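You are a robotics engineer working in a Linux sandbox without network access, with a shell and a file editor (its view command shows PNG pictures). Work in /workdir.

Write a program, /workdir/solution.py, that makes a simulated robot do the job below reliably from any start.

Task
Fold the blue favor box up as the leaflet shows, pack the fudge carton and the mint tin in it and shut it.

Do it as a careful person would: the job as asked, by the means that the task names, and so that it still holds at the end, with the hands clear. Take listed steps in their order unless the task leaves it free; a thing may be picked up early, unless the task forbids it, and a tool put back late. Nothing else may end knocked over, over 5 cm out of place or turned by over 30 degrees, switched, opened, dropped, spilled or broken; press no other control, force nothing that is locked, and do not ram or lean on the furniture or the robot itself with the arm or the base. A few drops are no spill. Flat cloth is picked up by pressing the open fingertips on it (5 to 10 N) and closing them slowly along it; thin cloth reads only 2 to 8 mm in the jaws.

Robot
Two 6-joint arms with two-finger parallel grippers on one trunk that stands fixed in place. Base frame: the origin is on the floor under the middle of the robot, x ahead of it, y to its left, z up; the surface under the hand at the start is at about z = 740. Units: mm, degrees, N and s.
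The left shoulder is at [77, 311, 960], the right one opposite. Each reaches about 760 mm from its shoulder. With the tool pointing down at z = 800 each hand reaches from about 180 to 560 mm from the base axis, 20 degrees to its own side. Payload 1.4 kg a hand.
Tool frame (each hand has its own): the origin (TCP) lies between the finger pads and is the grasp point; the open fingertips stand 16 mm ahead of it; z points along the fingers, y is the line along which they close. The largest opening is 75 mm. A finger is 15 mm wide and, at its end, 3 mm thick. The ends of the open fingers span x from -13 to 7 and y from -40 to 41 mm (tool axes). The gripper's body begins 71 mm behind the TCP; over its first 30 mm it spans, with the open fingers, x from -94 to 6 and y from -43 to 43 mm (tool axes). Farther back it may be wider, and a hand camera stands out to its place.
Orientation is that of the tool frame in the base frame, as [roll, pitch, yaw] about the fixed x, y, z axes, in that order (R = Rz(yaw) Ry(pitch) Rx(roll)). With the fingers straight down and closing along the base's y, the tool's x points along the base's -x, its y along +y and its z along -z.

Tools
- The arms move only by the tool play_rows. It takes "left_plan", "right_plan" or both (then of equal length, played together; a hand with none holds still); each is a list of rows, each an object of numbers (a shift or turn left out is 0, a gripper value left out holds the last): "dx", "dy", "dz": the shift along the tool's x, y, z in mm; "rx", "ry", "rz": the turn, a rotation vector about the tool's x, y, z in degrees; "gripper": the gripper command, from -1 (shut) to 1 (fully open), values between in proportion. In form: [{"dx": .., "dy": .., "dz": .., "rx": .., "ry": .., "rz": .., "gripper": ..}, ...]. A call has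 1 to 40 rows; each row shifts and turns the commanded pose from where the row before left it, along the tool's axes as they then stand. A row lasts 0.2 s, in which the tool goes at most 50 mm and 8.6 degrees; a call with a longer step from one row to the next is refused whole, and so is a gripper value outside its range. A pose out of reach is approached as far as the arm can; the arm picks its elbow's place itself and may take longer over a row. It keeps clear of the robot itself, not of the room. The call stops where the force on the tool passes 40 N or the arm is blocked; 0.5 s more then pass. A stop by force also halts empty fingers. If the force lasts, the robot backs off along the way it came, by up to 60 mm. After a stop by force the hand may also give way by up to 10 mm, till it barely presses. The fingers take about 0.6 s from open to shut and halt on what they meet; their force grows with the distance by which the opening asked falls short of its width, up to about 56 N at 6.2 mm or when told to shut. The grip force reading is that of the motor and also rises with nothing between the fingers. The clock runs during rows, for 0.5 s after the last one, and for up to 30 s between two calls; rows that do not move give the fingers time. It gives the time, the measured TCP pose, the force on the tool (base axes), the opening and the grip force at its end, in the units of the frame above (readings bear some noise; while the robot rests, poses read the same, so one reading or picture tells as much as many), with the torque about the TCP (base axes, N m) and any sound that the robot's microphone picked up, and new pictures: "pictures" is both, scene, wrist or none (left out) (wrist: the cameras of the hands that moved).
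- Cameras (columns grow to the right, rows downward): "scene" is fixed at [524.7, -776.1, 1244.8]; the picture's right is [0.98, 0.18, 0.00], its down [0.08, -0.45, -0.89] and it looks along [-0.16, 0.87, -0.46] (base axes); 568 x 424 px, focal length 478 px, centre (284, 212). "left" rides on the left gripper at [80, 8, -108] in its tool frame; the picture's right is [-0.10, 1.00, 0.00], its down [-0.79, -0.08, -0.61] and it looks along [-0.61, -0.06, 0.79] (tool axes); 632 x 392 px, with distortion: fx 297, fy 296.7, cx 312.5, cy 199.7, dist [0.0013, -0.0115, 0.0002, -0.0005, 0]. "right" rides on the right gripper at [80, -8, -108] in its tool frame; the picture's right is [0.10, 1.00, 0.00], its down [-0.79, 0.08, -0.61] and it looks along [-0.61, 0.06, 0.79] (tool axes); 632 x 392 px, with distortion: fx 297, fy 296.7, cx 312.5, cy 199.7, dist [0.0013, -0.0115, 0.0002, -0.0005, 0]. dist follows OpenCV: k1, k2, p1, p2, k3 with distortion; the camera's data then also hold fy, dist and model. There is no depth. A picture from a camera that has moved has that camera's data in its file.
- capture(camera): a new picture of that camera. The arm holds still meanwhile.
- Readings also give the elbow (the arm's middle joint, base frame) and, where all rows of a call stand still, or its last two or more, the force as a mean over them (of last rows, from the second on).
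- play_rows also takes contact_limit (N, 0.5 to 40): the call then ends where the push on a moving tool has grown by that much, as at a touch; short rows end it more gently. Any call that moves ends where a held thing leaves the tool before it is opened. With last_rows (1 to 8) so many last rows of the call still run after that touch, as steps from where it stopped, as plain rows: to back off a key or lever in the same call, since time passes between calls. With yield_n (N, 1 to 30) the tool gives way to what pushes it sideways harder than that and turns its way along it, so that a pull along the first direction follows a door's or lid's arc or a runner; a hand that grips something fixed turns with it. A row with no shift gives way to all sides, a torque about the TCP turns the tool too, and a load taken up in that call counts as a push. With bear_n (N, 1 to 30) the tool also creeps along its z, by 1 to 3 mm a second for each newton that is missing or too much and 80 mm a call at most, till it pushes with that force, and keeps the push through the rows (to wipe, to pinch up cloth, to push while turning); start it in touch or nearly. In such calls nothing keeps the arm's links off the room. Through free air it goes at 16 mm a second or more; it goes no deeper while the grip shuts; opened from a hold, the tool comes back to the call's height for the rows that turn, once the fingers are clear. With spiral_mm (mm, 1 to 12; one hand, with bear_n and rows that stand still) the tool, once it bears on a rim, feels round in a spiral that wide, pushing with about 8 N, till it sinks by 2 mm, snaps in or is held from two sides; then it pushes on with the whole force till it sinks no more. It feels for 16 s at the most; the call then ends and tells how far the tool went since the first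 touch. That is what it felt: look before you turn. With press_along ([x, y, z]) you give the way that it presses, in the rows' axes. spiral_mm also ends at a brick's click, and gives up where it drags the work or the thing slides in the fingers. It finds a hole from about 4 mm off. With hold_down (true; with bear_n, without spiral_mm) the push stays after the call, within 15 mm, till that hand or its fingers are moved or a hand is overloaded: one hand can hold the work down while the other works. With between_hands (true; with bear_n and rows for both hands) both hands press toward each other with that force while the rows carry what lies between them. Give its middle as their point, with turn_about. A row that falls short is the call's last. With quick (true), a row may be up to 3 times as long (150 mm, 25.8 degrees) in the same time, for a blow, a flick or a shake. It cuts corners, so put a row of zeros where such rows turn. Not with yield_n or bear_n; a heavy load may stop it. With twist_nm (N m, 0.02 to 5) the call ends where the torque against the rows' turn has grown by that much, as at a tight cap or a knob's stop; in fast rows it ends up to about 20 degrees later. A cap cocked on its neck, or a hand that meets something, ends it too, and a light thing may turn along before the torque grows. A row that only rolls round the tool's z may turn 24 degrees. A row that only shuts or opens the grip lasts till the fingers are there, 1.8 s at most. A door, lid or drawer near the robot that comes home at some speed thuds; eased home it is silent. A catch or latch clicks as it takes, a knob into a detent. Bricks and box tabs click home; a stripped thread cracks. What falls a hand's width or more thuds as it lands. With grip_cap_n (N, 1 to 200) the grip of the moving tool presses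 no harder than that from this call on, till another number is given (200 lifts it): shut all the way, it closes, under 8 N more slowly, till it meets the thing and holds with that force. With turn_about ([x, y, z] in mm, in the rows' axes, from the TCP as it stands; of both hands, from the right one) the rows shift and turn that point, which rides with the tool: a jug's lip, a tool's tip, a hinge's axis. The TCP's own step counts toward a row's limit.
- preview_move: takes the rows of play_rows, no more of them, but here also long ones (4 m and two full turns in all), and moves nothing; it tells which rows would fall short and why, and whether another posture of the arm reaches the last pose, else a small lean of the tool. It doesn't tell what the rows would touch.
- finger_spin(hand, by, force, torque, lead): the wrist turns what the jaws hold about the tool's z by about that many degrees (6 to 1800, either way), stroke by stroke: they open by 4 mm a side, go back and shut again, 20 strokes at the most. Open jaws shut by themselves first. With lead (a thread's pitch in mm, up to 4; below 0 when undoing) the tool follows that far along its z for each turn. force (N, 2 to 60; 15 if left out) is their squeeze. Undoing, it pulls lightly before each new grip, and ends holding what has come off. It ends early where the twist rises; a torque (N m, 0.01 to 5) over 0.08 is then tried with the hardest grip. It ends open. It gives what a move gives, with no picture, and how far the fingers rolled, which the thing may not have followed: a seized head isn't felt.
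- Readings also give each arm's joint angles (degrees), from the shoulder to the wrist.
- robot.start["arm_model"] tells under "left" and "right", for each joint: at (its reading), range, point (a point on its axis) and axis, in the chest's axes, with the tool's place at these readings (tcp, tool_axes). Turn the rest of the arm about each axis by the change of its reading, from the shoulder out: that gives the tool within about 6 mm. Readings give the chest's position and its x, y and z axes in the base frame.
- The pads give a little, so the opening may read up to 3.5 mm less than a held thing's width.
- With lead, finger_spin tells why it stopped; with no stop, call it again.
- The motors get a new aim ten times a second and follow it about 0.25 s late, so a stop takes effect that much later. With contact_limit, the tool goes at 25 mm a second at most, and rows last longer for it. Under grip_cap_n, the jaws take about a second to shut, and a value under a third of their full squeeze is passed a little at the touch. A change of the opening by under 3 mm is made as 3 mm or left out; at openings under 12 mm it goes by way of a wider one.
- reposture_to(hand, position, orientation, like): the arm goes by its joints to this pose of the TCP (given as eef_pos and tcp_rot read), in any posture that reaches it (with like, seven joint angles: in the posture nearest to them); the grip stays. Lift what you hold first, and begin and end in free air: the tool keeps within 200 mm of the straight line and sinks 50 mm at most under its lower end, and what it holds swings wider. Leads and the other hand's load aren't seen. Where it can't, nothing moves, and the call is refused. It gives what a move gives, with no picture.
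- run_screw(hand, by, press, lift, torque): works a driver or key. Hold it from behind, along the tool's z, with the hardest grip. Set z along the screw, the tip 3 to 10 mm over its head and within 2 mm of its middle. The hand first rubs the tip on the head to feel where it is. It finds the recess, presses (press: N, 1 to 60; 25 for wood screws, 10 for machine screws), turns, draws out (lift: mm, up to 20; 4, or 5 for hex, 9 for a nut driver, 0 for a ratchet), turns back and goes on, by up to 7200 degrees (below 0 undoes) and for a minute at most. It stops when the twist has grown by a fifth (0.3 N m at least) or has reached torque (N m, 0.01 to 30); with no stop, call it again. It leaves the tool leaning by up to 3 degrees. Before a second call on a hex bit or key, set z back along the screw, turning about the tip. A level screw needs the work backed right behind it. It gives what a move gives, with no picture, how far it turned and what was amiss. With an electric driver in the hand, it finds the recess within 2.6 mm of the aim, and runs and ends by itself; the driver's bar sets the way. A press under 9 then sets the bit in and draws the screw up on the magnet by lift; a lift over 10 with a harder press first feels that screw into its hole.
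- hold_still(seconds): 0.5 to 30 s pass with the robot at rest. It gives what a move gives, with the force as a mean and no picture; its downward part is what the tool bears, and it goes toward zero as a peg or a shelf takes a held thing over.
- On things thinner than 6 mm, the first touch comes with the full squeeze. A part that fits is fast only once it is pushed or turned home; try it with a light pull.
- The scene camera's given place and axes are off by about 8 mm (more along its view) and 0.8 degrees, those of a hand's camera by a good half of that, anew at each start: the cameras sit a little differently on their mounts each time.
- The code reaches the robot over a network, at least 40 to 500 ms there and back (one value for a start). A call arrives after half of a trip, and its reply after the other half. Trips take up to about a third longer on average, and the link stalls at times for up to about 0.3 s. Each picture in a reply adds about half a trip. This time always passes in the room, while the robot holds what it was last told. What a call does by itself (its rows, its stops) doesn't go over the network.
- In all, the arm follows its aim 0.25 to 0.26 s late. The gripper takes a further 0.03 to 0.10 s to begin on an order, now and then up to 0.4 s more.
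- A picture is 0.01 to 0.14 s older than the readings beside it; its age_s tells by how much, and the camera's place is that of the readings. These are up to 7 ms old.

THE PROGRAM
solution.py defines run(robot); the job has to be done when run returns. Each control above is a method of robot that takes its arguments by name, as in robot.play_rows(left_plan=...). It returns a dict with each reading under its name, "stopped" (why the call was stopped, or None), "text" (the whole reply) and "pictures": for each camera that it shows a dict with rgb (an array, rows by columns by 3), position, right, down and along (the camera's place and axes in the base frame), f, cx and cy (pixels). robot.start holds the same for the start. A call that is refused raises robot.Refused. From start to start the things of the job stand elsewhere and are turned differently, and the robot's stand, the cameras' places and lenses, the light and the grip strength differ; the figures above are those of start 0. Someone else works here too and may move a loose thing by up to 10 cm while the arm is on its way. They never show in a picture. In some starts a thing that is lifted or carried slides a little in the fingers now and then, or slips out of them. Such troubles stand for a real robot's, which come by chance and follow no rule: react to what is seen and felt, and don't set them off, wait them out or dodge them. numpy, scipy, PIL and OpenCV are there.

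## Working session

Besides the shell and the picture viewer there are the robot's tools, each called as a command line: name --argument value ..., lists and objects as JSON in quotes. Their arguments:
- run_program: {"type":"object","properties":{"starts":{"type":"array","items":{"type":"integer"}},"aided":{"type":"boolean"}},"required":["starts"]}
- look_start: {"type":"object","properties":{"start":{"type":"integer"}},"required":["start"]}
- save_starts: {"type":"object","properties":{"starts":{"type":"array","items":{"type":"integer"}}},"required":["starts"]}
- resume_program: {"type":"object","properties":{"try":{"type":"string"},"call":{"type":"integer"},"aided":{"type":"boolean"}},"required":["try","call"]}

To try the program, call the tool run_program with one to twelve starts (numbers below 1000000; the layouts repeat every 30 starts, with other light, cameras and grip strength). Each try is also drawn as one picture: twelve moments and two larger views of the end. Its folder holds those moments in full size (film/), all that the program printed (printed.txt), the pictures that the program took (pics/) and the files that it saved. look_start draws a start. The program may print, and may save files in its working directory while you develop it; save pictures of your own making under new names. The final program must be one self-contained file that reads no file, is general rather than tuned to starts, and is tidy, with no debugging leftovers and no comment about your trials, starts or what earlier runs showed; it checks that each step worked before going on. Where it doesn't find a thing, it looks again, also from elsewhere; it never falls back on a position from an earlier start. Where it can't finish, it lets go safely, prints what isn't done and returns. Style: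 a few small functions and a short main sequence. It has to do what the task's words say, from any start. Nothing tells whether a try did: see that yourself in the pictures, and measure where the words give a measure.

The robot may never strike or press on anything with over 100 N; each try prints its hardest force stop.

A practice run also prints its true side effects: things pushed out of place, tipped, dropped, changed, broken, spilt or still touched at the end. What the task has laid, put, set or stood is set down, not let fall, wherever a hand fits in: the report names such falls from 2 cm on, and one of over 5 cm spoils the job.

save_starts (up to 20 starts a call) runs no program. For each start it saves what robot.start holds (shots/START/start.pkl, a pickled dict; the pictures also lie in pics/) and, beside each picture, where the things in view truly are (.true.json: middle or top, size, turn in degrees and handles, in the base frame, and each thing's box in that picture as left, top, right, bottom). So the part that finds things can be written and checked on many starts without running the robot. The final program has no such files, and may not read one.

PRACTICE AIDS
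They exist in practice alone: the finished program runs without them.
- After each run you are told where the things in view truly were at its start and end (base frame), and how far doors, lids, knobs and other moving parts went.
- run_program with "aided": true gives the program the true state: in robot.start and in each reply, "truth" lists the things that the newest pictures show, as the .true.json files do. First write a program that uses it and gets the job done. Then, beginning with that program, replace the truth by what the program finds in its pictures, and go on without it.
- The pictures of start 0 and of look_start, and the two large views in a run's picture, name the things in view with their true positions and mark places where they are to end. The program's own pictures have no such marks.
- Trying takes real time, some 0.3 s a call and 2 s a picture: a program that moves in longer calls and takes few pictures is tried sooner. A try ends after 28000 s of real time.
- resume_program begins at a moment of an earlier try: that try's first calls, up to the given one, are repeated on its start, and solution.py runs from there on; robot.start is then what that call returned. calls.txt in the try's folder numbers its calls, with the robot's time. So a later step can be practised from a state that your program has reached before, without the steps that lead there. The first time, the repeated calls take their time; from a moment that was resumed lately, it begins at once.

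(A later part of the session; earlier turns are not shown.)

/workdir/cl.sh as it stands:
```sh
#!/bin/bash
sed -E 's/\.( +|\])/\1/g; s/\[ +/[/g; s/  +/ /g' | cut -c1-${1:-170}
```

```bash
cd /workdir && for n in 314 318; do echo "--- $n"; grep -B5 -A3 "! stop.*force" runs/130_start$n/log.txt | ./cl.sh 190; done; echo --- 313; grep -B2 -A4 "out of reach" runs/130_start313/log.txt | ./cl.sh 420; awk '/^== 15/{p=1} /^== 16/{p=0} p' runs/130_start313/log.txt | ./cl.sh 150 | head -40
```

```text
--- 314
 #329 step lr ok 0.88 [352 92 449] err [11 1 0] wt=52/84 iw=56/96 lbe=87/87 1s
== 10 fold the right back ear call 329 t 834
 #331 step lr ok 0.84 [353 93 449] err [12 2 0] wt=51/84 iw=55/96 rbe=-37/-36 1s
 #333 hold rl ok 0.73 [354 93 449] err [13 2 0] fw=96/90 wt=51/84 iw=54/96 1s
 #337 fold_ear l ok 0.89 [354 92 450] err [13 1 1] fw=96/90 wt=51/84 iw=54/96 0s
 ! stop stopped in row 12 (right hand): the force on the tool passed its limit at 40 N (the readings are from after the stop); the commanded pose is now the measured one
 TROUBLE #340 stopped in row 12 (right hand): the force on the tool passed its limit at 40 N (the readings are from after the stop); the commanded pose is now the measured one ['step:1323', 
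 #348 step lr ok 0.84 [348 93 451] err [11 2 1] wt=49/84 iw=53/96 rbe=4/4 1s
 #350 hold rl ok 0.72 [349 93 451] err [12 2 1] fw=97/90 wt=49/84 iw=53/96 1s
--- 318
== 5 fold the right side call 110 t 265
 #112 step lr ok 0.79 [450 13 360] err [-9 2 0] rs=-0/0 2s
 #114 hold rl ok 0.89 [451 14 361] err [-8 3 1] 1s
 #118 meet l ok 0.86 [452 15 361] err [-7 2 -0] 0s
 #127 meet l ok 0.82 [452 15 361] err [-7 2 1] 0s
 ! stop stopped in row 6 (left hand): the force on the tool passed its limit at 40 N (the readings are from after the stop); the commanded pose is now the measured one
 TROUBLE #128 stopped in row 6 (left hand): the force on the tool passed its limit at 40 N (the readings are from after the stop); the commanded pose is now the measured one ['step:1323', 'f
 #136 step lr ok 0.91 [451 13 360] err [-6 3 0] rs=11/11 2s
 #138 hold rl ok 0.88 [450 13 360] err [-7 3 0] 1s
--- 313
 #364 step lr ok 0.92 [346 95 450] err [11 1 0] wt=73/84 iw=83/96 llw=-2/0 1s
 #367 carry l ok 0.84 [347 94 450] err [12 -0 0] wt=73/84 iw=83/96 0s
 ! ("left hand out of reach, approached as far as the arm can: row 1 (row 1: the arm can't take that pose from this posture; short by 0.0 mm and 3.0 degrees)", [('left', [41.6, 30.9, 0.0, 113.2, 38.8, 89.6, -103.7], [41.2, 29.0, 113.9, 37.0, 90.4, -104.3]),
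 ('right', [-6.2, 5.6, 0.0, 116.1, 61.2, 90.5, -2.4], [-6.5, 4.2, 116.9, 60.3, 91.3, -1.6])])
 TROUBLE #373 a hand could not follow its path ['step:1322', 'bring:914', 'carry:902', 'grip:613', 'play:594']
 #381 step lr ok 0.86 [428 40 394] err [11 -0 -0] wt=70/84 iw=83/96 llw=2/0 4s
 #384 carry l ok 0.88 [428 40 394] err [11 0 -0] wt=70/84 iw=84/96 0s
--
 #457 step lr ok 0.84 [482 3 360] err [11 -0 -0] wt=67/84 iw=84/96 lf=4/0 1s
 #460 carry l ok 0.78 [483 4 360] err [12 1 -0] wt=67/84 iw=84/96 0s
 ! ("left hand out of reach, approached as far as the arm can: row 1 (row 1: the arm can't take that pose from this posture; short by 0.0 mm and 3.0 degrees)", [('left', [38.9, 31.6, 0.0, 111.4, 39.4, 89.6, 101.5], [39.3, 29.3, 112.4, 37.7, 88.5, 102.0]),
 ('right', [-5.9, 5.4, 0.0, 116.6, 61.0, 90.7, -2.0], [-6.5, 4.4, 116.8, 60.3, 91.3, -1.5])])
 TROUBLE #466 a hand could not follow its path ['step:1322', 'bring:914', 'carry:902', 'grip:613', 'play:594']
 #474 step lr ok 0.82 [405 20 422] err [12 -2 -0] wt=66/84 iw=84/96 lf=4/0 4s
 #476 step lrlr ok 0.83 [402 19 422] err [9 -3 -0] wt=64/84 iw=83/96 lf=6/0 2s
== 15 pack the fudge carton call 538 t 1175
 #540 pack lr ok 0.89 [359 40 459] err [11 -1 -0] wt=57/86 iw=82/94 1s
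 #544 find fudge carton l 10 [323 416 180] err [9 3] z 1 off 
 546 pick:5 l[319 419 811] d[-4 3 0] w75 F[1 -0 3] fw=89 wt=86 iw=94 bw=32 lf=56 ls=90 lfe=90 lbe=85 llw=92 rs=90 rfe=90 rbe=88 rlw=93 
 #547 find fudge carton l 7 [326 416 180] err [12 3] z 1 off 
 549 pick:14 l[326 416 771] d[-1 -0 -0] w61 F[-0 1 2] 
 550 pick:15 l[326 416 740] d[-1 -0 -1] w61 F[1 1 9] 
 TROUBLE #551 the fudge carton is not in the left hand ['pack:1223', 'pick:801', 'check_held:808']
 #559 pack lr ok 0.88 [359 41 459] err [11 0 -0] wt=57/86 iw=81/94 1s
 #563 find fudge carton l 12 [414 416 180] err [10 3] z 1 off 
 565 pick:5 l[415 420 812] d[2 4 1] w75 F[-6 -2 -0] 
 #566 find fudge carton l 10 [415 414 180] err [12 2] z 1 off 
 568 pick:14 l[415 412 771] d[-0 -3 0] w61 F[5 1 -2] 
 569 pick:15 l[416 415 742] d[1 1 1] w61 F[1 -1 8] 
 ! stop stopped in row 13 (left hand): the held thing left the tool; the commanded pose is now the measured one
 TROUBLE #573 the fudge carton is not in the left hand ['pack:1231', 'carry_thing:814', 'check_held:808']
 #581 pack lr ok 0.89 [358 40 459] err [10 -1 -0] wt=56/86 iw=81/94 1s
 #585 find fudge carton l 12 [377 248 119] err [8 2] z 1 off 
 587 pick:5 l[377 249 812] d[-0 1 1] w75 F[-0 0 2] 
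 #588 find fudge carton l 13 [381 246 119] err [12 -0] z 1 off 
 590 pick:14 l[384 244 771] d[3 -2 0] w61 F[-5 3 2] 
 591 pick:15 l[380 245 740] d[-1 -1 -1] w61 F[1 -1 7] 
 #597 find fudge carton l 3 [394 44 99] err [11 4] z 1 off [3 0]
 599 set_down:7 l[394 39 750] d[-0 -1 -2] w36 F[1 1 -4] 
 600 set_down:8 l[395 39 744] d[-0 -1 -0] w36 F[1 -1 7] 
 602 set_down:10 l[399 37 854] d[4 -3 4] w48 F[-1 -1 -2] 
 #604 pack lr ok 0.88 [361 41 459] err [11 -1 -0] wt=56/86 iw=80/94 1s
 #606 find fudge carton l 16 [395 38 99] err [10 -2] z -2 off 
 #606 find fudge carton r 13 [396 41 99] err [11 1] z -2 off 
```

```bash
cd /workdir; ls; ls runs | tail -5; wc -l src/*.py; cat build.sh
```

```text
an.sh
body.py
build.sh
cal0.py
cal1.py
cl.sh
clean_v1.py
clean_v2.py
core.py
cov.py
cover.py
cover2.py
d1.py
d2.py
d3.py
d4.py
d5.py
dev.py
dev0.py
dry.py
dry2.py
e1.py
fit0.py
h_shut_old.py
kc.py
kin.py
lg.sh
lg2.sh
lg3.sh
lib0.py
lib1.py
lib2.py
mk.sh
mont.py
pics
runs
shots
sm.sh
solution.py
src
src_v1
src_v2
start0
steps.py
sub.py
t.py
t10.py
t11.py
t12.py
t13.py
t14.py
t15.py
t16.py
t17.py
t18.py
t19.py
t2.py
t20.py
t21.py
t22.py
t23.py
t3.py
t4.py
t5.py
t6.py
t7.py
t8.py
t9.py
tf.py
tf2.py
tm.py
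tm2.py
tr.py
ts.py
tsc.py
tv.py
v
130_start314
130_start315
130_start316
130_start317
130_start318
   67 src/a_base.py
   90 src/b_card.py
  141 src/c_arm.py
  249 src/d_sight.py
  149 src/e_rig.py
  220 src/f_prep.py
  258 src/g_fold.py
  133 src/h_shut.py
   53 src/i_main.py
 1360 total
#!/bin/bash
# build.sh 'python settings' [run step [as step]]
cd /workdir; cat src/*.py dev.py > solution.py; echo "$1" >> solution.py
if [ -n "$2" ]; then f=$(ls runs/$2*/mark_$3.pkl); echo "RESUME=list(pickle.loads(base64.b64decode('$(base64 -w0 $f)'))); RESUME[0]=${4:-$3}" >> solution.py
python3 - <<PY
import pickle
exec(open('tr.py').read().split("if __name__")[0])
m=pickle.load(open('$f','rb')); print('resume','$(dirname $f)',m[1])
if 'gains' not in m[2][0]:
    st=pickle.load(open('shots/%s/start.pkl'%'$(dirname $f)'.split('start')[1],'rb')); open('solution.py','a').write('GAINS=%r\n'%{s:Arm(st,s).gains.tolist() for s in SIDES})
else: open('solution.py','a').write("GAINS=dict(left=0,right=0)\n")
PY
fi
python3 -c "exec(open('solution.py').read())"
```

```bash
cd /workdir; cat src/a_base.py src/b_card.py src/c_arm.py
```

```text
"""Folds the blue favor box, packs the fudge carton and the mint tin in it and shuts it.

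Units are mm, degrees and N. The card is followed with the hand cameras, whose pictures also
calibrate the arms. Folded card springs back, so each crease is bent well past its angle and held.
"""
import re
from collections import Counter, namedtuple
from contextlib import suppress
from functools import partial
from itertools import product

import cv2
import numpy as np
from scipy.ndimage import binary_fill_holes, map_coordinates
from scipy.spatial.transform import Rotation

X, Y, Z = np.eye(3)
ZERO = np.zeros(3)
DOWN = np.diag([-1., 1, -1])  # the tool's axes with the fingers straight down
TIP = np.array([0, 0, 16.])  # between the fingertips, in tool axes
TABLE = 740.
SIDES = {'left': 1, 'right': -1}


class Failed(Exception):
    """A step did not go as it should."""


# ---------------------------------------------------------------- geometry

def cos(angle):
    return np.cos(np.radians(angle))


def sin(angle):
    return np.sin(np.radians(angle))


def wrap(angle, period=360):
    return (angle + period / 2) % period - period / 2


def heading(vector):
    return np.degrees(np.arctan2(vector[1], vector[0]))


def unit(vectors):
    return vectors / (np.linalg.norm(vectors, axis=-1, keepdims=True) + 1e-12)


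def rot(axis, angle):
    x, y, z = axis
    cross = np.array([[0, -z, y], [z, 0, -x], [-y, x, 0]])
    return np.eye(3) + sin(angle) * cross + (1 - cos(angle)) * cross @ cross


def turned(vector):
    return rot(unit(vector), np.linalg.norm(vector))


def rotvec(matrix):
    return Rotation.from_matrix(matrix).as_rotvec(degrees=True)


def between(start, end, count):
    return np.linspace(start, end, count + 1)[1:]


# ---------------------------------------------------------------- the card

def across(u0, u1, v0, v1=None):
    return [(u0, -v0), (u1, -(v1 or v0)), (u1, v1 or v0), (u0, v0)]


# Each panel's parent and outline on the flat blank: u runs from the base's middle toward the front
# wall, v along that wall. The edge from the last corner to the first is the panel's hinge.
OUTLINES = {
    'base': (None, across(-61.5, 61.5, 86.5)),
    'front wall': ('base', across(61.5, 112.75, 86.5)),
    'wall top': ('front wall', across(112.75, 119.6, 83)),
    'inner wall': ('wall top', across(119.6, 168, 82.5)),
    'back wall': ('base', across(-61.5, -112.5, 86)),
    'lid': ('back wall', across(-112.5, -225.6, 82)),
    'lid flap': ('lid', across(-225.6, -270, 79, 66)),
    **{f'{side} {name}': (parent.format(side), [(u, -sign * v) for u, v in corners])
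       for side, sign in SIDES.items() for name, parent, corners in (
           ('side', 'base', [(-58, 86.5), (-58, 137.8), (58, 137.8), (58, 86.5)]),
           ('front ear', '{} side', [(58, 88.5), (118, 88.5), (118, 126), (100, 136), (58, 136)]),
           ('back ear', '{} side', [(-58, 88.5), (-116, 88.5), (-116, 126), (-98, 136), (-58, 136)]),
           ('lid wing', 'lid', [(-115, 82), (-126, 100), (-145, 116), (-168, 126.5), (-203, 126.5), (-219, 82)]),
           ('tab', 'inner wall', [(160, 32), (171, 32), (171, 65), (160, 65)]))}}
NAMES = list(OUTLINES)


class Card:
    """The blank as hinged slabs, 3 mm thick, with sample points on their rims and faces."""

    def __init__(self):
        self.planes = np.tile([0, 0, 1, 1.5], (len(NAMES), 8, 1))
        self.planes[:, 1, 2] = -1
        self.corners = [np.c_[corners, np.zeros(len(corners))] for _, corners in OUTLINES.values()]
        edges = []
        for i, ends in enumerate(self.corners):
            for k, (a, b) in enumerate(zip(np.roll(ends, 1, 0), ends), 2):
                out = unit(np.cross(b - a, Z))
                out *= np.sign(out @ (a - ends.mean(0)))
                self.planes[i, k] = *out, out @ a
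                edges.append((i, k, a, b, out))
        self.hinges = [(a, np.cross(Z, out)) for _, k, a, _, out in edges if k == 2]
        self.blue, rims = np.ones((len(NAMES), 8), bool), []
        for i, k, a, b, out in edges:
            self.blue[i, k] = self.covers((a + b) / 2 + out).any()  # cut edges show the brown core
            slit = not self.blue[i, k] and self.covers((a + b) / 2 + 4 * out).any()
            count = 0 if slit else int(np.linalg.norm(b - a) / 7)
            rims += [(i, *(a + (b - a) * (j + .5) / count + z * Z), *unit(b - a))
                     for j in range(count) for z in (-1.5, 1.5)]
        self.rims = np.array(rims)
        self.faces = np.array([(i, u, v, 0.) for u in range(-262, 172, 14) for v in range(-132, 133, 22)
                               for i in np.flatnonzero(self.covers([u, v, 0], 4))])

    def carried(self, name):
        """The numbers of a panel and of all that hang on it."""
        return sum((self.carried(child) for child in NAMES if OUTLINES[child][0] == name), [NAMES.index(name)])

    def covers(self, point, margin=0):
        return (self.planes[..., :3] @ point + margin * (self.planes[..., 2] == 0) <= self.planes[..., 3]).all(1)

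    def places(self, pose, angles):
        """Every panel's turn and shift, for the box's x, y and heading and its hinge angles."""
        turns, shifts = [rot(Z, pose[2])], [np.array([pose[0], pose[1], TABLE + 1.5])]
        for name, (point, axis), angle in list(zip(NAMES, self.hinges, angles))[1:]:
            parent = NAMES.index(OUTLINES[name][0])
            turns.append(turns[parent] @ rot(axis, angle))
            shifts.append(shifts[parent] + (turns[parent] - turns[-1]) @ point)
        return np.array(turns), np.array(shifts)

    @staticmethod
    def put(samples, places):
        panel = samples[:, 0].astype(int)
        return np.einsum('nij,nj->ni', places[0][panel], samples[:, 1:4]) + places[1][panel]

    def cast(self, eye, rays, places):
        """How far each ray goes to the card, and whether it meets blue there."""
        normals = self.planes[..., :3] @ places[0].transpose(0, 2, 1)
        room = self.planes[..., 3] - np.einsum('pkj,pj->pk', normals, eye - places[1])
        slope = (rays @ normals.reshape(-1, 3).T).reshape(len(rays), *room.shape) + 1e-12
        reach = room / slope
        entries = np.where(slope < 0, reach, 0)
        depth = entries.max(2)
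        depth[(depth >= np.where(slope > 0, reach, np.inf).min(2))] = np.inf
        ray, panel = np.arange(len(rays)), depth.argmin(1)
        depth = depth[ray, panel]
        return depth, self.blue[panel, entries[ray, panel].argmax(1)] & np.isfinite(depth)


CARD = Card()


# ---------------------------------------------------------------- the arms

# A waypoint: a point of the tool, the tool's axes, the force to push with, the jaws' opening.
Way = namedtuple('Way', 'point axes force opening', defaults=(ZERO, None))


class Arm:
    """One arm's kinematics. Its commands lead the soft joints by their friction and their give."""
    STIFFNESS = np.radians([80, 80, 80, 10, 10, 10])  # N m per degree
    FRICTION = np.array([.35, 1.5, .9, 1.5, 1.2, .8])  # degrees by which each joint trails
    SAG = np.array([0, 0, .1, -.5, 0, 0])
    BACKLASH = np.array([.15, .06, .03, .08, .08, .06])

    def __init__(self, start, side):
        model, joints = start['arm_model'][side], [0, 1, 3, 4, 5, 6]
        chest, chest_axes = np.array(start['chest position']), np.array(start['chest axes'])
        self.side, self.sign = side, SIDES[side]
        self.home, self.range = np.array(model['at'])[joints], np.array(model['range'])[joints]
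        self.pivots = np.array(model['point'])[joints] @ chest_axes + chest
        self.axes = unit(np.array(model['axis'])[joints] @ chest_axes)
        self.tcp = np.array(model['tcp']) @ chest_axes + chest
        self.tool = Rotation.from_matrix((np.array(model['tool_axes']) @ chest_axes).T).as_matrix()
        self.errors, self.lag, self.way = np.zeros(12), np.zeros((2, 6)), np.zeros(6)
        self.point, self.opening = TIP, 75
        rgb = start['pictures'][side]['rgb'].astype(float)
        wood = rgb[(rgb[..., 0] > 1.15 * rgb[..., 2]) & (rgb[..., 0] > 70)]
        self.gains = [165, 140, 105] / np.median(wood, 0)  # the table gives the camera's white balance
        self.read(start)
        self.restart()
        self.sent = self.reading

    def read(self, reply):
        self.joints = np.delete(reply[self.side + '_joint angles'], 2)
        self.width = reply[self.side + '_width']
        axes = Rotation.from_euler('xyz', reply[self.side + '_tcp_rot'], degrees=True).as_matrix()
        self.reading = np.array(reply[self.side + '_eef_pos']), axes

    def restart(self):
        """Takes up the waypoints from where the arm is."""
        self.goal = Way(*self.pose())
        self.wanted, self.anchor, self.command = (self.joints.copy() for _ in range(3))

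    def chain(self, joints, errors=np.zeros(12)):
        """The TCP, the tool's axes and each joint's pivot and axis, given the joints' and the foot's errors."""
        turn, pivots, axes = turned(errors[9:]), [], []
        shift = errors[6:9] + self.pivots[0] - turn @ self.pivots[0]
        for pivot, axis, angle in zip(self.pivots, self.axes, joints + errors[:6] - self.home):
            pivots.append(turn @ pivot + shift)
            axes.append(turn @ axis)
            turn = turn @ rot(axis, angle)
            shift = pivots[-1] - turn @ pivot
        return turn @ self.tcp + shift, turn @ self.tool, np.array(pivots), np.array(axes)

    def pose(self):
        tcp, tool = self.chain(self.joints - self.BACKLASH * self.way, self.errors)[:2]
        return tcp + tool @ self.point, tool

    def use(self, point):
        """Waypoints refer to this point of the tool from now on."""
        self.goal = self.goal._replace(point=self.goal.point + self.goal.axes @ (point - self.point))
        self.point = np.array(point, float)

    def solve(self, way, joints):
        """The joint readings nearest to these that reach the waypoint, and the miss."""
        low, high = self.range[:, 0] + [5, 5, 12, 4, 4, 3], self.range[:, 1] - 4
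        for _ in range(40):
            tcp, tool, pivots, axes = self.chain(joints - self.BACKLASH * self.way, self.errors)
            miss = np.r_[(way.point - way.axes @ self.point - tcp) / 200, np.radians(rotvec(way.axes @ tool.T))]
            if np.linalg.norm(miss) < 2e-4:
                break
            jacobian = np.c_[np.cross(axes, tcp - pivots) / 200, axes].T
            step = jacobian.T @ np.linalg.solve(jacobian @ jacobian.T + 1e-3 * np.eye(6), miss)
            joints = np.clip(joints + np.degrees(step) / max(1, 2 * np.abs(step).max()), low, high)
        return joints, 200 * np.linalg.norm(miss)

    def margin(self, way):
        """How many degrees the joints keep from their limits at a waypoint."""
        bearing = heading(way.point - self.pivots[0])
        roll = np.clip(self.sign * wrap(heading(-way.axes[:, 0]) - bearing), -110, 110)
        joints, miss = self.solve(way, np.array([-self.sign * bearing, 45, 80, 60, 90, roll]))
        return min(*(joints - self.range[:, 0]), *(self.range[:, 1] - joints), joints[2] - 20) - miss

    def eased(self, way):
        """The waypoint, with the fingers leaning outward if it is hard to reach."""
        axis = unit(np.cross(way.point - self.pivots[0], Z))
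        leaning = (way._replace(axes=rot(axis, lean) @ way.axes) for lean in range(0, 29, 4))
        return next((way for way in leaning if self.margin(way) > 10), way)

    def lead(self):
        friction = self.FRICTION.copy()
        friction[1] = .35 + .0037 * np.hypot(*(self.goal.point - self.pivots[0])[:2])
        return self.SAG + friction * self.way + np.where(self.way > 0, self.lag[1], self.lag[0])

    def count(self, way, speed, turn):
        """The number of rows to a waypoint; the table is met slowly."""
        shift = way.point - self.goal.point
        return int(np.ceil(max(1, np.linalg.norm(shift) / speed, -shift[2] / 4 * (way.point[2] < TABLE + 8),
                               np.linalg.norm(rotvec(self.goal.axes.T @ way.axes)) / turn,
                               np.linalg.norm(way.force - self.goal.force) / 3)))

    def advance(self, way, share):
        """Takes the goal a share of the way on; gives the joint command and the opening."""
        point, axes, force, _ = self.goal
        self.goal = Way(point + (way.point - point) * share, axes @ turned(rotvec(axes.T @ way.axes) * share),
                        force + (way.force - force) * share)
        self.wanted, miss = self.solve(self.goal, self.wanted)
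        if miss > 8:
            raise Failed(f'the {self.side} hand cannot reach {self.goal.point.round()}')
        moved = np.abs(self.wanted - self.anchor) > .12
        self.way[moved], self.anchor[moved] = np.sign(self.wanted - self.anchor)[moved], self.wanted[moved]
        tcp, tool, pivots, axes = self.chain(self.wanted)
        torques = np.cross(axes, tcp + tool @ self.point - pivots) @ self.goal.force / 1000
        self.command = self.wanted + self.lead() + torques / self.STIFFNESS
        if way.opening is None:
            return self.command, None
        self.opening += (way.opening - self.opening) * share
        return self.command, self.opening

    def nudge(self):
        """Learns from where the joints came to rest in free air, and commands what is missing."""
        miss, before = self.wanted - self.joints, self.lead()
        used = (self.way > 0).astype(int), np.arange(6)
        self.lag[used] = np.clip(self.lag[used] + miss, -self.FRICTION, self.FRICTION)
        short = np.abs(miss) > [.15, .15, .15, .3, .3, .6]
        self.way[short], self.anchor = np.sign(miss[short]), self.wanted.copy()
        self.command = self.command + np.where(short, self.lead() - before, 0)
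        return self.command, None

    def rows(self, command, opening):
        """The rows that take the commanded pose to that of these joint angles."""
        point, axes = self.sent
        self.sent = self.chain(np.clip(command, self.range[:, 0] + 1, self.range[:, 1] - 1))[:2]
        shift, turn = self.sent[0] - point, rotvec(axes.T @ self.sent[1])
        count = int(np.ceil(max(1, np.linalg.norm(shift) / 49, np.linalg.norm(turn) / 8.5)))
        steps = [np.r_[shift @ axes @ turned(turn * i / count), turn] / count for i in range(count)]
        rows = [dict(zip(('dx', 'dy', 'dz', 'rx', 'ry', 'rz'), step.tolist())) for step in steps]
        if opening is not None:
            rows[-1]['gripper'] = float(np.clip(opening / 37.5 - 1, -1, 1))
        return rows
```

```bash
cd /workdir; cat src/d_sight.py src/e_rig.py
```

```text
# ---------------------------------------------------------------- sight

LABELS = {'fudge carton': (55, 36, 95), 'mint tin': (50, 50, 78)}  # length, width, per cent of that rectangle


class View:
    """One picture, with its colours sorted and the camera's place."""

    def __init__(self, picture, arm):
        self.lens, self.arm, self.joints = picture, arm, arm.joints - arm.BACKLASH * arm.way
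        self.rgb = cv2.GaussianBlur(np.float32(picture['rgb'] * arm.gains), (0, 0), .7)
        self.contrast = self.rgb[..., 2] - self.rgb[..., 0]
        self.blue = self.contrast / (self.rgb[..., 2] + self.rgb[..., 0] + 30)
        grey = (self.blue < .14) & ((self.blue > -.1) | (self.rgb[..., 0] < 60))
        grey = cv2.morphologyEx(np.uint8(grey), cv2.MORPH_OPEN, np.ones((7, 7)))
        self.hidden = cv2.dilate(grey, np.ones((7, 7))).astype(np.float32)  # the robot, mostly
        self.cover = np.where(self.blue > .2, 1, self.hidden - 1)
        axes = Rotation.from_matrix(np.array([picture[k] for k in ('right', 'down', 'along')]).T).as_matrix()
        tcp, tool = arm.reading
        self.mount = (picture['position'] - tcp) @ tool, tool.T @ axes

    def aim(self, errors):
        """Places the camera, given the errors of the arm and of the camera's mount."""
        self.tcp, self.tool = self.arm.chain(self.joints, errors[:12])[:2]
        self.eye = self.tcp + self.tool @ (self.mount[0] + errors[12:15])
        self.axes = self.tool @ turned(errors[15:]) @ self.mount[1]

    def project(self, points):
        local, lens = (points - self.eye) @ self.axes, self.lens
        x, y = np.moveaxis(local[..., :2] / np.maximum(local[..., 2:], 1e-3), -1, 0)
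        k1, k2, p1, p2, k3 = lens.get('dist', [0] * 5)
        r2 = np.minimum(x * x + y * y, 2.5)
        scale = 1 + r2 * (k1 + r2 * (k2 + r2 * k3))
        x, y = x * scale + 2 * p1 * x * y + p2 * (r2 + 2 * x * x), y * scale + 2 * p2 * x * y + p1 * (r2 + 2 * y * y)
        return np.stack([lens['f'] * x + lens['cx'], lens.get('fy', lens['f']) * y + lens['cy']], -1)

    @staticmethod
    def sample(image, pixels, outside=0., order=1):
        return map_coordinates(image, [pixels[..., 1], pixels[..., 0]], order=order, cval=outside)

    def overlap(self, places):
        """How many pixels within the card's outline are blue, less those that show the table."""
        mask = np.zeros(self.cover.shape, np.uint8)
        for corners, turn, shift in zip(CARD.corners, *places):
            cv2.fillConvexPoly(mask, np.int32(8 * self.project(corners @ turn.T + shift).clip(-2e3, 2e3)), 1, shift=3)
        return self.cover[mask > 0].sum()

    def edges(self, rims, places, reach):
        """The rim samples at which blue should end in this picture, and where it does so nearby.

        Gives those samples, their pixels, the direction out of the blue and the offset (or nan)."""
        points = CARD.put(rims, places)
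        shown = self.sample(self.hidden, self.project(points), 1) == 0
        rims, points = rims[shown], points[shown]
        rays, distance = unit(points - self.eye), np.linalg.norm(points - self.eye, axis=1)
        along = np.einsum('nij,nj->ni', places[0][rims[:, 0].astype(int)], rims[:, 4:])
        aside = unit(np.cross(rays, along)) * 1.2 / self.lens['f']
        (depth1, blue1), (depth2, blue2) = (CARD.cast(self.eye, rays + k * aside, places) for k in (1, -1))
        shown = (blue1 != blue2) & (CARD.cast(self.eye, rays, places)[0] > distance - 2)
        pixels = self.project(points[shown])
        out = unit(self.project(self.eye + (rays + aside * np.where(blue1, -1, 1)[:, None])[shown]) - pixels)
        steps = np.arange(-reach - 2, reach + 2.1, .5)
        line = pixels[:, None] + steps[:, None] * out[:, None]
        blue, contrast = self.sample(self.blue, line), self.sample(self.contrast, line)
        drop = contrast[:, 2:-6] - contrast[:, 6:-2]
        valid = (blue[:, :-8] > .2) & (blue[:, :-8] - blue[:, 7:-1] > .17) & (drop > 8)
        valid &= self.sample(self.hidden, line[:, 8:], 1) == 0
        best = (valid * drop * np.exp(-(steps[4:-4] / reach) ** 2)).argmax(1)
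        weights = np.maximum(drop, 1e-3) ** 4 * (np.abs(np.arange(drop.shape[1]) - best[:, None]) <= 3)
        offsets = np.where(valid.any(1), weights @ steps[4:-4] / weights.sum(1), np.nan)
        return rims[shown], pixels, out, offsets

    def support(self, rims, places, reach):
        """The length of the rims that show in the picture, less that of those that should and don't."""
        _, pixels, _, offsets = self.edges(rims, places, reach)
        crowd = np.exp(-np.sum((pixels[:, None] - pixels) ** 2, 2) / 128).sum(1)
        return 2.5 * np.sum((np.nan_to_num(np.exp(-2 * (offsets / reach) ** 2)) - .4) / crowd)

    def find(self, name, height=TABLE + 19):
        """At how many levels of brightness a thing's printed label shows, and its x, y and heading."""
        grid = np.stack(np.meshgrid(np.arange(150., 720), np.arange(-640, 640), [height]), -1)[:, :, 0]
        pixels, disc = self.project(grid), cv2.getStructuringElement(cv2.MORPH_ELLIPSE, (9, 9))
        white, blue = np.float32(self.sample(self.rgb.min(2), pixels)), self.sample(self.blue, pixels)
        paper, found = cv2.morphologyEx(white, cv2.MORPH_CLOSE, disc), []
        for level in np.geomspace(50, 245, 36):
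            pale = cv2.morphologyEx(np.uint8(paper > level), cv2.MORPH_OPEN, disc)
            for contour in cv2.findContours(pale, cv2.RETR_LIST, cv2.CHAIN_APPROX_SIMPLE)[0]:
                middle, size, angle = cv2.minAreaRect(contour)
                shape = max(size) + 1, min(size) + 1, 100 * cv2.contourArea(contour) / (np.prod(size) + 1)
                if np.abs(np.subtract(shape, LABELS[name])) @ [1, 1, .5] < 14:
                    label = cv2.drawContours(0 * pale, [contour], 0, 1, -1) > 0
                    angle, tint = angle + 90 * (size[0] < size[1]), blue[label].mean()
                    ends = self.sample(blue, middle + np.outer([-36, 36], [cos(angle), sin(angle)]))
                    printed = np.mean(white[label] < .88 * paper[label]) > .1 and abs(tint) < .22
                    if printed and (name == 'mint tin' or ends.max() < tint - .12):  # the carton is golden
                        found.append((*(grid[0, 0, :2] + middle), angle))
        return max([(0, 0, 0, 0)] + [(sum(np.hypot(x - a, y - b) < 4 for a, b, _ in found), x, y, angle)
                                     for x, y, angle in found])


class Sight:
    """A running estimate of the box's place, its hinge angles and the errors of both arms."""
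    POSE, ANGLES = slice(0, 3), slice(3, 3 + len(NAMES))
    # For each arm: the errors of its joints, foot and camera mount, then what the posture adds to the joints'.
    ERRORS = dict(zip(SIDES, ANGLES.stop + np.arange(48).reshape(2, 24)))
    LASTING = [1, 1.2, 1.2, 3, 1.5, 2.5, 10, 3, 3, .5, .8, .1, 5, 4, 6, .4, .4, .4]
    PASSING = [.1, .12, .12, .25, .25, .3]

    def __init__(self):
        spread = np.r_[300, 300, 90, np.ones(len(NAMES)), (self.LASTING + self.PASSING) * 2]
        self.state, self.covariance = np.zeros(len(spread)), np.diag(spread ** 2)
        self.random, self.found = np.random.default_rng(0), False

    def __getitem__(self, name):
        return self.state[3 + NAMES.index(name)]

    def __setitem__(self, name, angle):
        self.state[3 + NAMES.index(name)] = angle

    def doubt(self, name):
        return np.sqrt(self.covariance.diagonal()[3 + NAMES.index(name)])

    def forget(self, indices, spread):
        self.covariance[indices], self.covariance[:, indices] = 0, 0
        self.covariance[indices, indices] = np.square(spread)

    def loosen(self, views, moved):
        """Allows for what has changed since the last pictures."""
        self.covariance[self.POSE, self.POSE] += np.diag([moved, moved, moved / 3]) ** 2
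        self.forget(np.arange(3, self.ANGLES.stop), np.clip(np.abs(self.state[self.ANGLES]) / 2, .2, 6))
        for view in views:
            passing = self.ERRORS[view.arm.side][18:]
            self.state[passing] = 0
            self.forget(passing, self.PASSING)

    def errors(self, state, arm):
        errors = state[self.ERRORS[arm.side]]
        return np.r_[errors[:6] + errors[18:], errors[6:18]]

    def arrange(self, state, views):
        for view in views:
            view.aim(self.errors(state, view.arm))
        return CARD.places(state[self.POSE], state[self.ANGLES])

    def search(self, views, around, spread):
        """The state whose place of the box, within a spread, best covers the blue in the pictures."""
        self.arrange(self.state, views)
        u, v, z = CARD.put(CARD.faces, CARD.places(ZERO, self.state[self.ANGLES])).T
        poses = around + self.random.uniform(-1, 1, (20 * spread[0] + 500, 3)) * spread
        for step in (20, 12, 7, 4, 2):
            x, y, turn = poses.T[..., None]
            points = np.stack([x + u * cos(turn) - v * sin(turn), y + u * sin(turn) + v * cos(turn), z + 0 * x], -1)
            scores = sum(view.sample(view.cover, view.project(points), order=0).sum(1) for view in views)
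            best = poses[np.argsort(-scores)[:40]]
            poses = np.r_[best, np.repeat(best, 15, 0) + self.random.normal(0, step, (600, 3)) * [1, 1, .4]]
        return np.r_[best[0], self.state[3:]]

    def scan(self, state, views, names):
        """The angles of a chain of hinges that the pictures bear out best; a third one bends with the second."""
        indices, state = [3 + NAMES.index(name) for name in names], state.copy()
        rims = CARD.rims[np.isin(CARD.rims[:, 0], CARD.carried(names[0]))]

        def chain(angles):
            first, second = angles
            if 'lid' in names:  # only a lid that is caught keeps the back wall upright
                return np.array([min(first, 91 if second > 60 else 54), second, np.interp(second, [5, 90], [58, 88])])
            return np.array([min(first, 91) if 'wall' in names[0] else first, second, second])[:len(names)]

        def score(angles, reach):
            state[indices] = chain(angles)
            places = self.arrange(state, views)
            surprise = np.abs(state - self.state)[indices].sum() / 30
            weight = .05 if names[1:] else .01
            return sum(view.support(rims, places, reach) + weight * view.overlap(places) for view in views) - surprise
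        grid = np.arange(-50 if 'ear' in names[0] else 0, 112, 6. if names[1:] else 2.)
        tried = [np.array([first, second]) for first in grid for second in (grid if names[1:] else [0])]
        for reach in (9, 6, 4, 3):
            best = sorted(tried, key=lambda angles: -score(angles, reach))[:6]
            tried = best + [angles + self.random.normal(0, reach * .5, 2) for angles in best * 6]
        return chain(best[0])

    def settle(self, state, misses, noise):
        """One Gauss-Newton step toward the likeliest state; gives it and its covariance."""
        miss = misses(state)
        slopes = np.array([misses(state + step) - miss for step in np.eye(len(state)) * .01]).T / .01
        weights = 1 / (noise ** 2 + 4 * miss ** 2)
        known = np.linalg.inv(self.covariance)
        covariance = np.linalg.inv(slopes.T * weights @ slopes + known)
        return state - covariance @ (slopes.T @ (weights * miss) + known @ (state - self.state)), covariance

    def fit(self, state, views, reaches):
        """Draws the model onto the pictures' edges; gives it, its covariance and the share that matches."""
        for reach in reaches:
            places = self.arrange(state, views)
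            found = [view.edges(CARD.rims, places, reach) for view in views]
            offsets = np.concatenate([edge[3] for edge in found])

            def misses(trial):
                places = self.arrange(trial, views)
                moves = [np.sum((view.project(CARD.put(rims, places)) - pixels) * out, 1)
                         for view, (rims, pixels, out, _) in zip(views, found)]
                return (np.concatenate(moves) - offsets)[np.isfinite(offsets)]
            state, covariance = self.settle(state, misses, .5 + reach / 2)
        return state, covariance, np.sum(np.abs(offsets) < 1.5) / (len(offsets) + 10)

    def guesses(self, views):
        """States from which to start a fit, in rounds that trust the last estimate less and less."""
        if self.found:
            yield [self.state, self.search(views, self.state[self.POSE], (40, 40, 12))]
        turns = (-20, 0, 0, 20) if self.found else range(0, 360, 60)
        yield [self.search(views, (430, 0, self.state[2] + turn), (200, 350, 30)) for turn in turns]

    def observe(self, views, moved, folded=(), least=.55):
        """Updates the estimate from pictures; folded names the hinges whose angles are in doubt."""
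        self.loosen(views, moved)
        for guesses in self.guesses(views):
            state = max((self.fit(guess, views, (24, 14, 8, 4)) for guess in guesses), key=lambda fit: fit[2])[0]
            if folded:
                indices = [3 + NAMES.index(name) for name in folded]
                self.state[indices] = state[indices] = self.scan(state, views, list(folded))
                self.forget(indices, 6)
            if np.abs(state - self.state)[self.POSE].max() > 25:
                self.state[self.POSE] = state[self.POSE]
                self.forget([0, 1, 2], [30, 30, 10])
            state, covariance, self.match = self.fit(state, views, (8, 4, 3))
            if self.match > least:
                self.state, self.covariance, self.found = state, covariance, True
                return True
        return False

    def sight_fingers(self, views):
        """Calibrates a camera's mount by the open fingertips, which stay dark in all of its pictures."""
        view, light = views[0], np.max([view.rgb for view in views], axis=(0, 3))

        def tips(state):
            self.arrange(state, [view])
            return view.project(view.tcp + np.array([[5.2, -39.6, 15.5], [5.2, 39.6, 15.5]]) @ view.tool.T)
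        seen = []
        for left, top in np.round(tips(self.state) - 25).astype(int):
            window = cv2.resize(light[top:top + 60, left:left + 50], None, fx=4, fy=4, interpolation=cv2.INTER_CUBIC)
            dark = window < (np.percentile(window, 5) + np.median(window[:60])) / 2
            labels, stats = cv2.connectedComponentsWithStats(np.uint8(dark))[1:3]
            rows, columns = np.nonzero(labels == 1 + stats[1:, cv2.CC_STAT_AREA].argmax())
            seen.append((left - .4 + columns[rows < rows.min() + 6].mean() / 4, top - .5 + rows.min() / 4))
        state = self.state
        for noise in (20, 5, 1, .4):
            state, covariance = self.settle(state, lambda trial: (tips(trial) - seen).ravel(), noise)
        self.state, self.covariance = state, covariance

# ---------------------------------------------------------------- the robot

# The left hand's x, y, height, heading and pitch for looking over the table.
LOOKOUTS = (385, 150, 180, -70, -5), (330, 340, 160, 0, 8), (430, 330, 160, 0, -5), (460, 190, 150, 10, -20)
MORE_LOOKOUTS = ((370, 250, 170, 0, 0), (270, 330, 170, 0, 10), (310, 250, 170, 0, 8), (510, 250, 190, 0, -16),
                 (270, 330, 170, 40, 0), (370, 410, 170, -70, -16))


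class Rig:
    """Moves both arms through waypoints and keeps the estimate of the box up to date."""

    def __init__(self, robot):
        self.robot, self.sight, self.clicks = robot, Sight(), 0
        self.places, self.extra = {}, Counter()  # where the things were last seen; how much farther creases are bent
        self.left, self.right = self.arms = [Arm(robot.start, side) for side in SIDES]

    def take(self, reply):
        for arm in self.arms:
            arm.read(reply)
        self.clicks += sum(line.count('click') for line in reply['text'].splitlines() if 'heard' in line)
        return reply

    def play(self, ticks, **options):
        """Plays ticks, each of which gives some arms a joint command and an opening."""
        arms, done = {arm for tick in ticks for arm in tick}, 0
        while done < len(ticks):
            plans, origins = {arm: [] for arm in arms}, []
            while done < len(ticks) and len(origins) < 32:
                for arm, order in ticks[done].items():
                    plans[arm] += arm.rows(*order)
                origins += [done] * max(1, max(map(len, plans.values())) - len(origins))
                for rows in plans.values():
                    rows += [{'dx': 0.} for _ in range(len(origins) - len(rows))]
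                done += 1
            reply = self.take(self.robot.play_rows(**{a.side + '_plan': p for a, p in plans.items()}, **options))
            stop = reply['stopped'] or ''
            halted = [arm for arm in self.arms if stop or f'{arm.side} hand out of reach' in reply['text']]
            for arm in halted:
                arm.sent = arm.reading  # the robot goes on from the measured pose
            if 'left the tool' in stop:  # the caller checks what it holds; the rest is played again
                row = re.search(r'row (\d+)', stop)
                done, arms = origins[min(int(row[1]), len(origins)) - 1 if row else -1], self.arms
                for arm in arms:
                    ticks[done][arm] = next((t[arm] for t in ticks[done::-1] if arm in t), (arm.command, None))
            elif halted:
                raise Failed(stop or 'a hand could not follow its path')

    def move(self, paths, speed=20, turn=6, rest=1, fix=0):
        """Takes each arm through its waypoints at so many mm and degrees a row; fix trims the end."""
        ticks = []
        for stage in range(max(map(len, paths.values()))):
            ways = {arm: path[stage] for arm, path in paths.items() if stage < len(path)}
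            count = max(arm.count(way, speed, turn) for arm, way in ways.items())
            ticks += [{arm: arm.advance(way, 1 / left) for arm, way in ways.items()} for left in range(count, 0, -1)]
        self.play(ticks + [{} for _ in range(rest)])
        for _ in range(fix):
            self.play([{arm: arm.nudge() for arm in paths}, {}])

    def travel(self, paths, **options):
        paths = {arm: [arm.eased(way) for way in path] for arm, path in paths.items()}
        self.move(paths, **{'speed': 40, 'turn': 8, 'rest': 0, **options})

    def grip(self, arm, opening, **options):
        arm.opening = opening
        self.play([{arm: (arm.command, opening)}, {}, {}], **options)

    def wait(self, seconds):
        self.take(self.robot.hold_still(seconds=seconds))

    def views(self, arms):
        still = {arm.side + '_plan': [{'dx': 0.}] for arm in arms}
        pictures = self.take(self.robot.play_rows(**still, pictures='wrist'))['pictures']
        views = [View(pictures[arm.side], arm) for arm in arms]
        self.sight.arrange(self.sight.state, views)
        return views

    def learn(self, views, moved, folded=(), least=.55):
        seen = self.sight.observe(views, moved, folded, least)
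        for arm in self.arms:
            arm.errors = self.sight.errors(self.sight.state, arm)[:12]
        return seen

    def hover(self, paths, least=.4):
        """Goes near the card and corrects, by a close look, where the hands stand to it."""
        self.travel(paths, rest=1)
        before = self.sight.state[:3].copy()
        if not self.learn(self.views(list(paths)), 2, (), least) or np.abs(self.sight.state[:3] - before).max() > 12:
            raise Failed('the box is not where it was')

    def withdraw(self, arms, height=110):
        """Stops pushing, draws the fingers back along their length and lifts them."""
        paths = {}
        for arm in arms:
            point, axes = arm.goal[:2]
            back = point - axes[:, 2] * np.clip(TABLE + height - point[2], 0, 50)
            top = arm.eased(Way(np.r_[back[:2], max(back[2], TABLE + height)], axes))
            paths[arm] = [Way(point, axes), Way(back, axes), top]
        self.move(paths, speed=15, rest=0)

    def make_room(self, arm):
        """Parks the other hand."""
        self.travel({other: [Way(np.array([300, other.sign * 330, TABLE + 150]), DOWN)]
                     for other in self.arms if other is not arm})

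    def overlook(self, x, y, z, swing, pitch, middle=0):
        """Takes both hands above the table, as mirror images about y = middle, and gives their pictures."""
        for arm in self.arms:
            arm.use(TIP)
        self.travel({arm: [Way(np.array([x, middle + arm.sign * y, TABLE + z]),
                               rot(Z, arm.sign * swing) @ rot(Y, pitch) @ DOWN)]
                     for arm in self.arms}, rest=1)
        return self.views(self.arms)

    def survey(self, folded=()):
        """Finds the box's place and the named hinges' angles from above."""
        first = [*folded, 'base'][0]
        faces = CARD.faces[np.isin(CARD.faces[:, 0], CARD.carried(first))]
        for place in LOOKOUTS[1:]:
            middle = CARD.put(faces, self.sight.arrange(self.sight.state, []))[:, 1].mean()
            views = self.overlook(*LOOKOUTS[0], middle.clip(-130, 130))
            if self.learn(views, 15, folded) and self.sight.doubt(first) < 4:
                return
            more = self.overlook(*place)
            if self.learn(views + more, 15, folded):
                return
            self.learn(more, 15)
        raise Failed('the box is not to be seen')

    def recover(self):
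        """Sets down what is held, lets go, backs away and gives both arms a known commanded pose again."""
        for arm in self.arms:
            arm.restart()
            with suppress(Failed, self.robot.Refused):
                if arm.opening == 0 and arm.width > 15:
                    self.move({arm: [Way(np.r_[arm.goal.point[:2], TABLE + 6], arm.goal.axes)]}, speed=8)
            with suppress(Failed, self.robot.Refused):
                self.grip(arm, min(arm.width + 12, 75), grip_cap_n=200)
        for arm in self.arms:
            with suppress(Failed, self.robot.Refused):
                self.withdraw([arm], 160)
        for arm in self.arms:
            point, axes = arm.reading
            angles = Rotation.from_matrix(axes).as_euler('xyz', degrees=True)
            with suppress(self.robot.Refused):
                self.take(self.robot.reposture_to(hand=arm.side, position=point.tolist(), orientation=angles.tolist(),
                                                  like=np.insert(arm.joints, 2, 0).tolist()))
            arm.restart()
            arm.sent = point, axes
```

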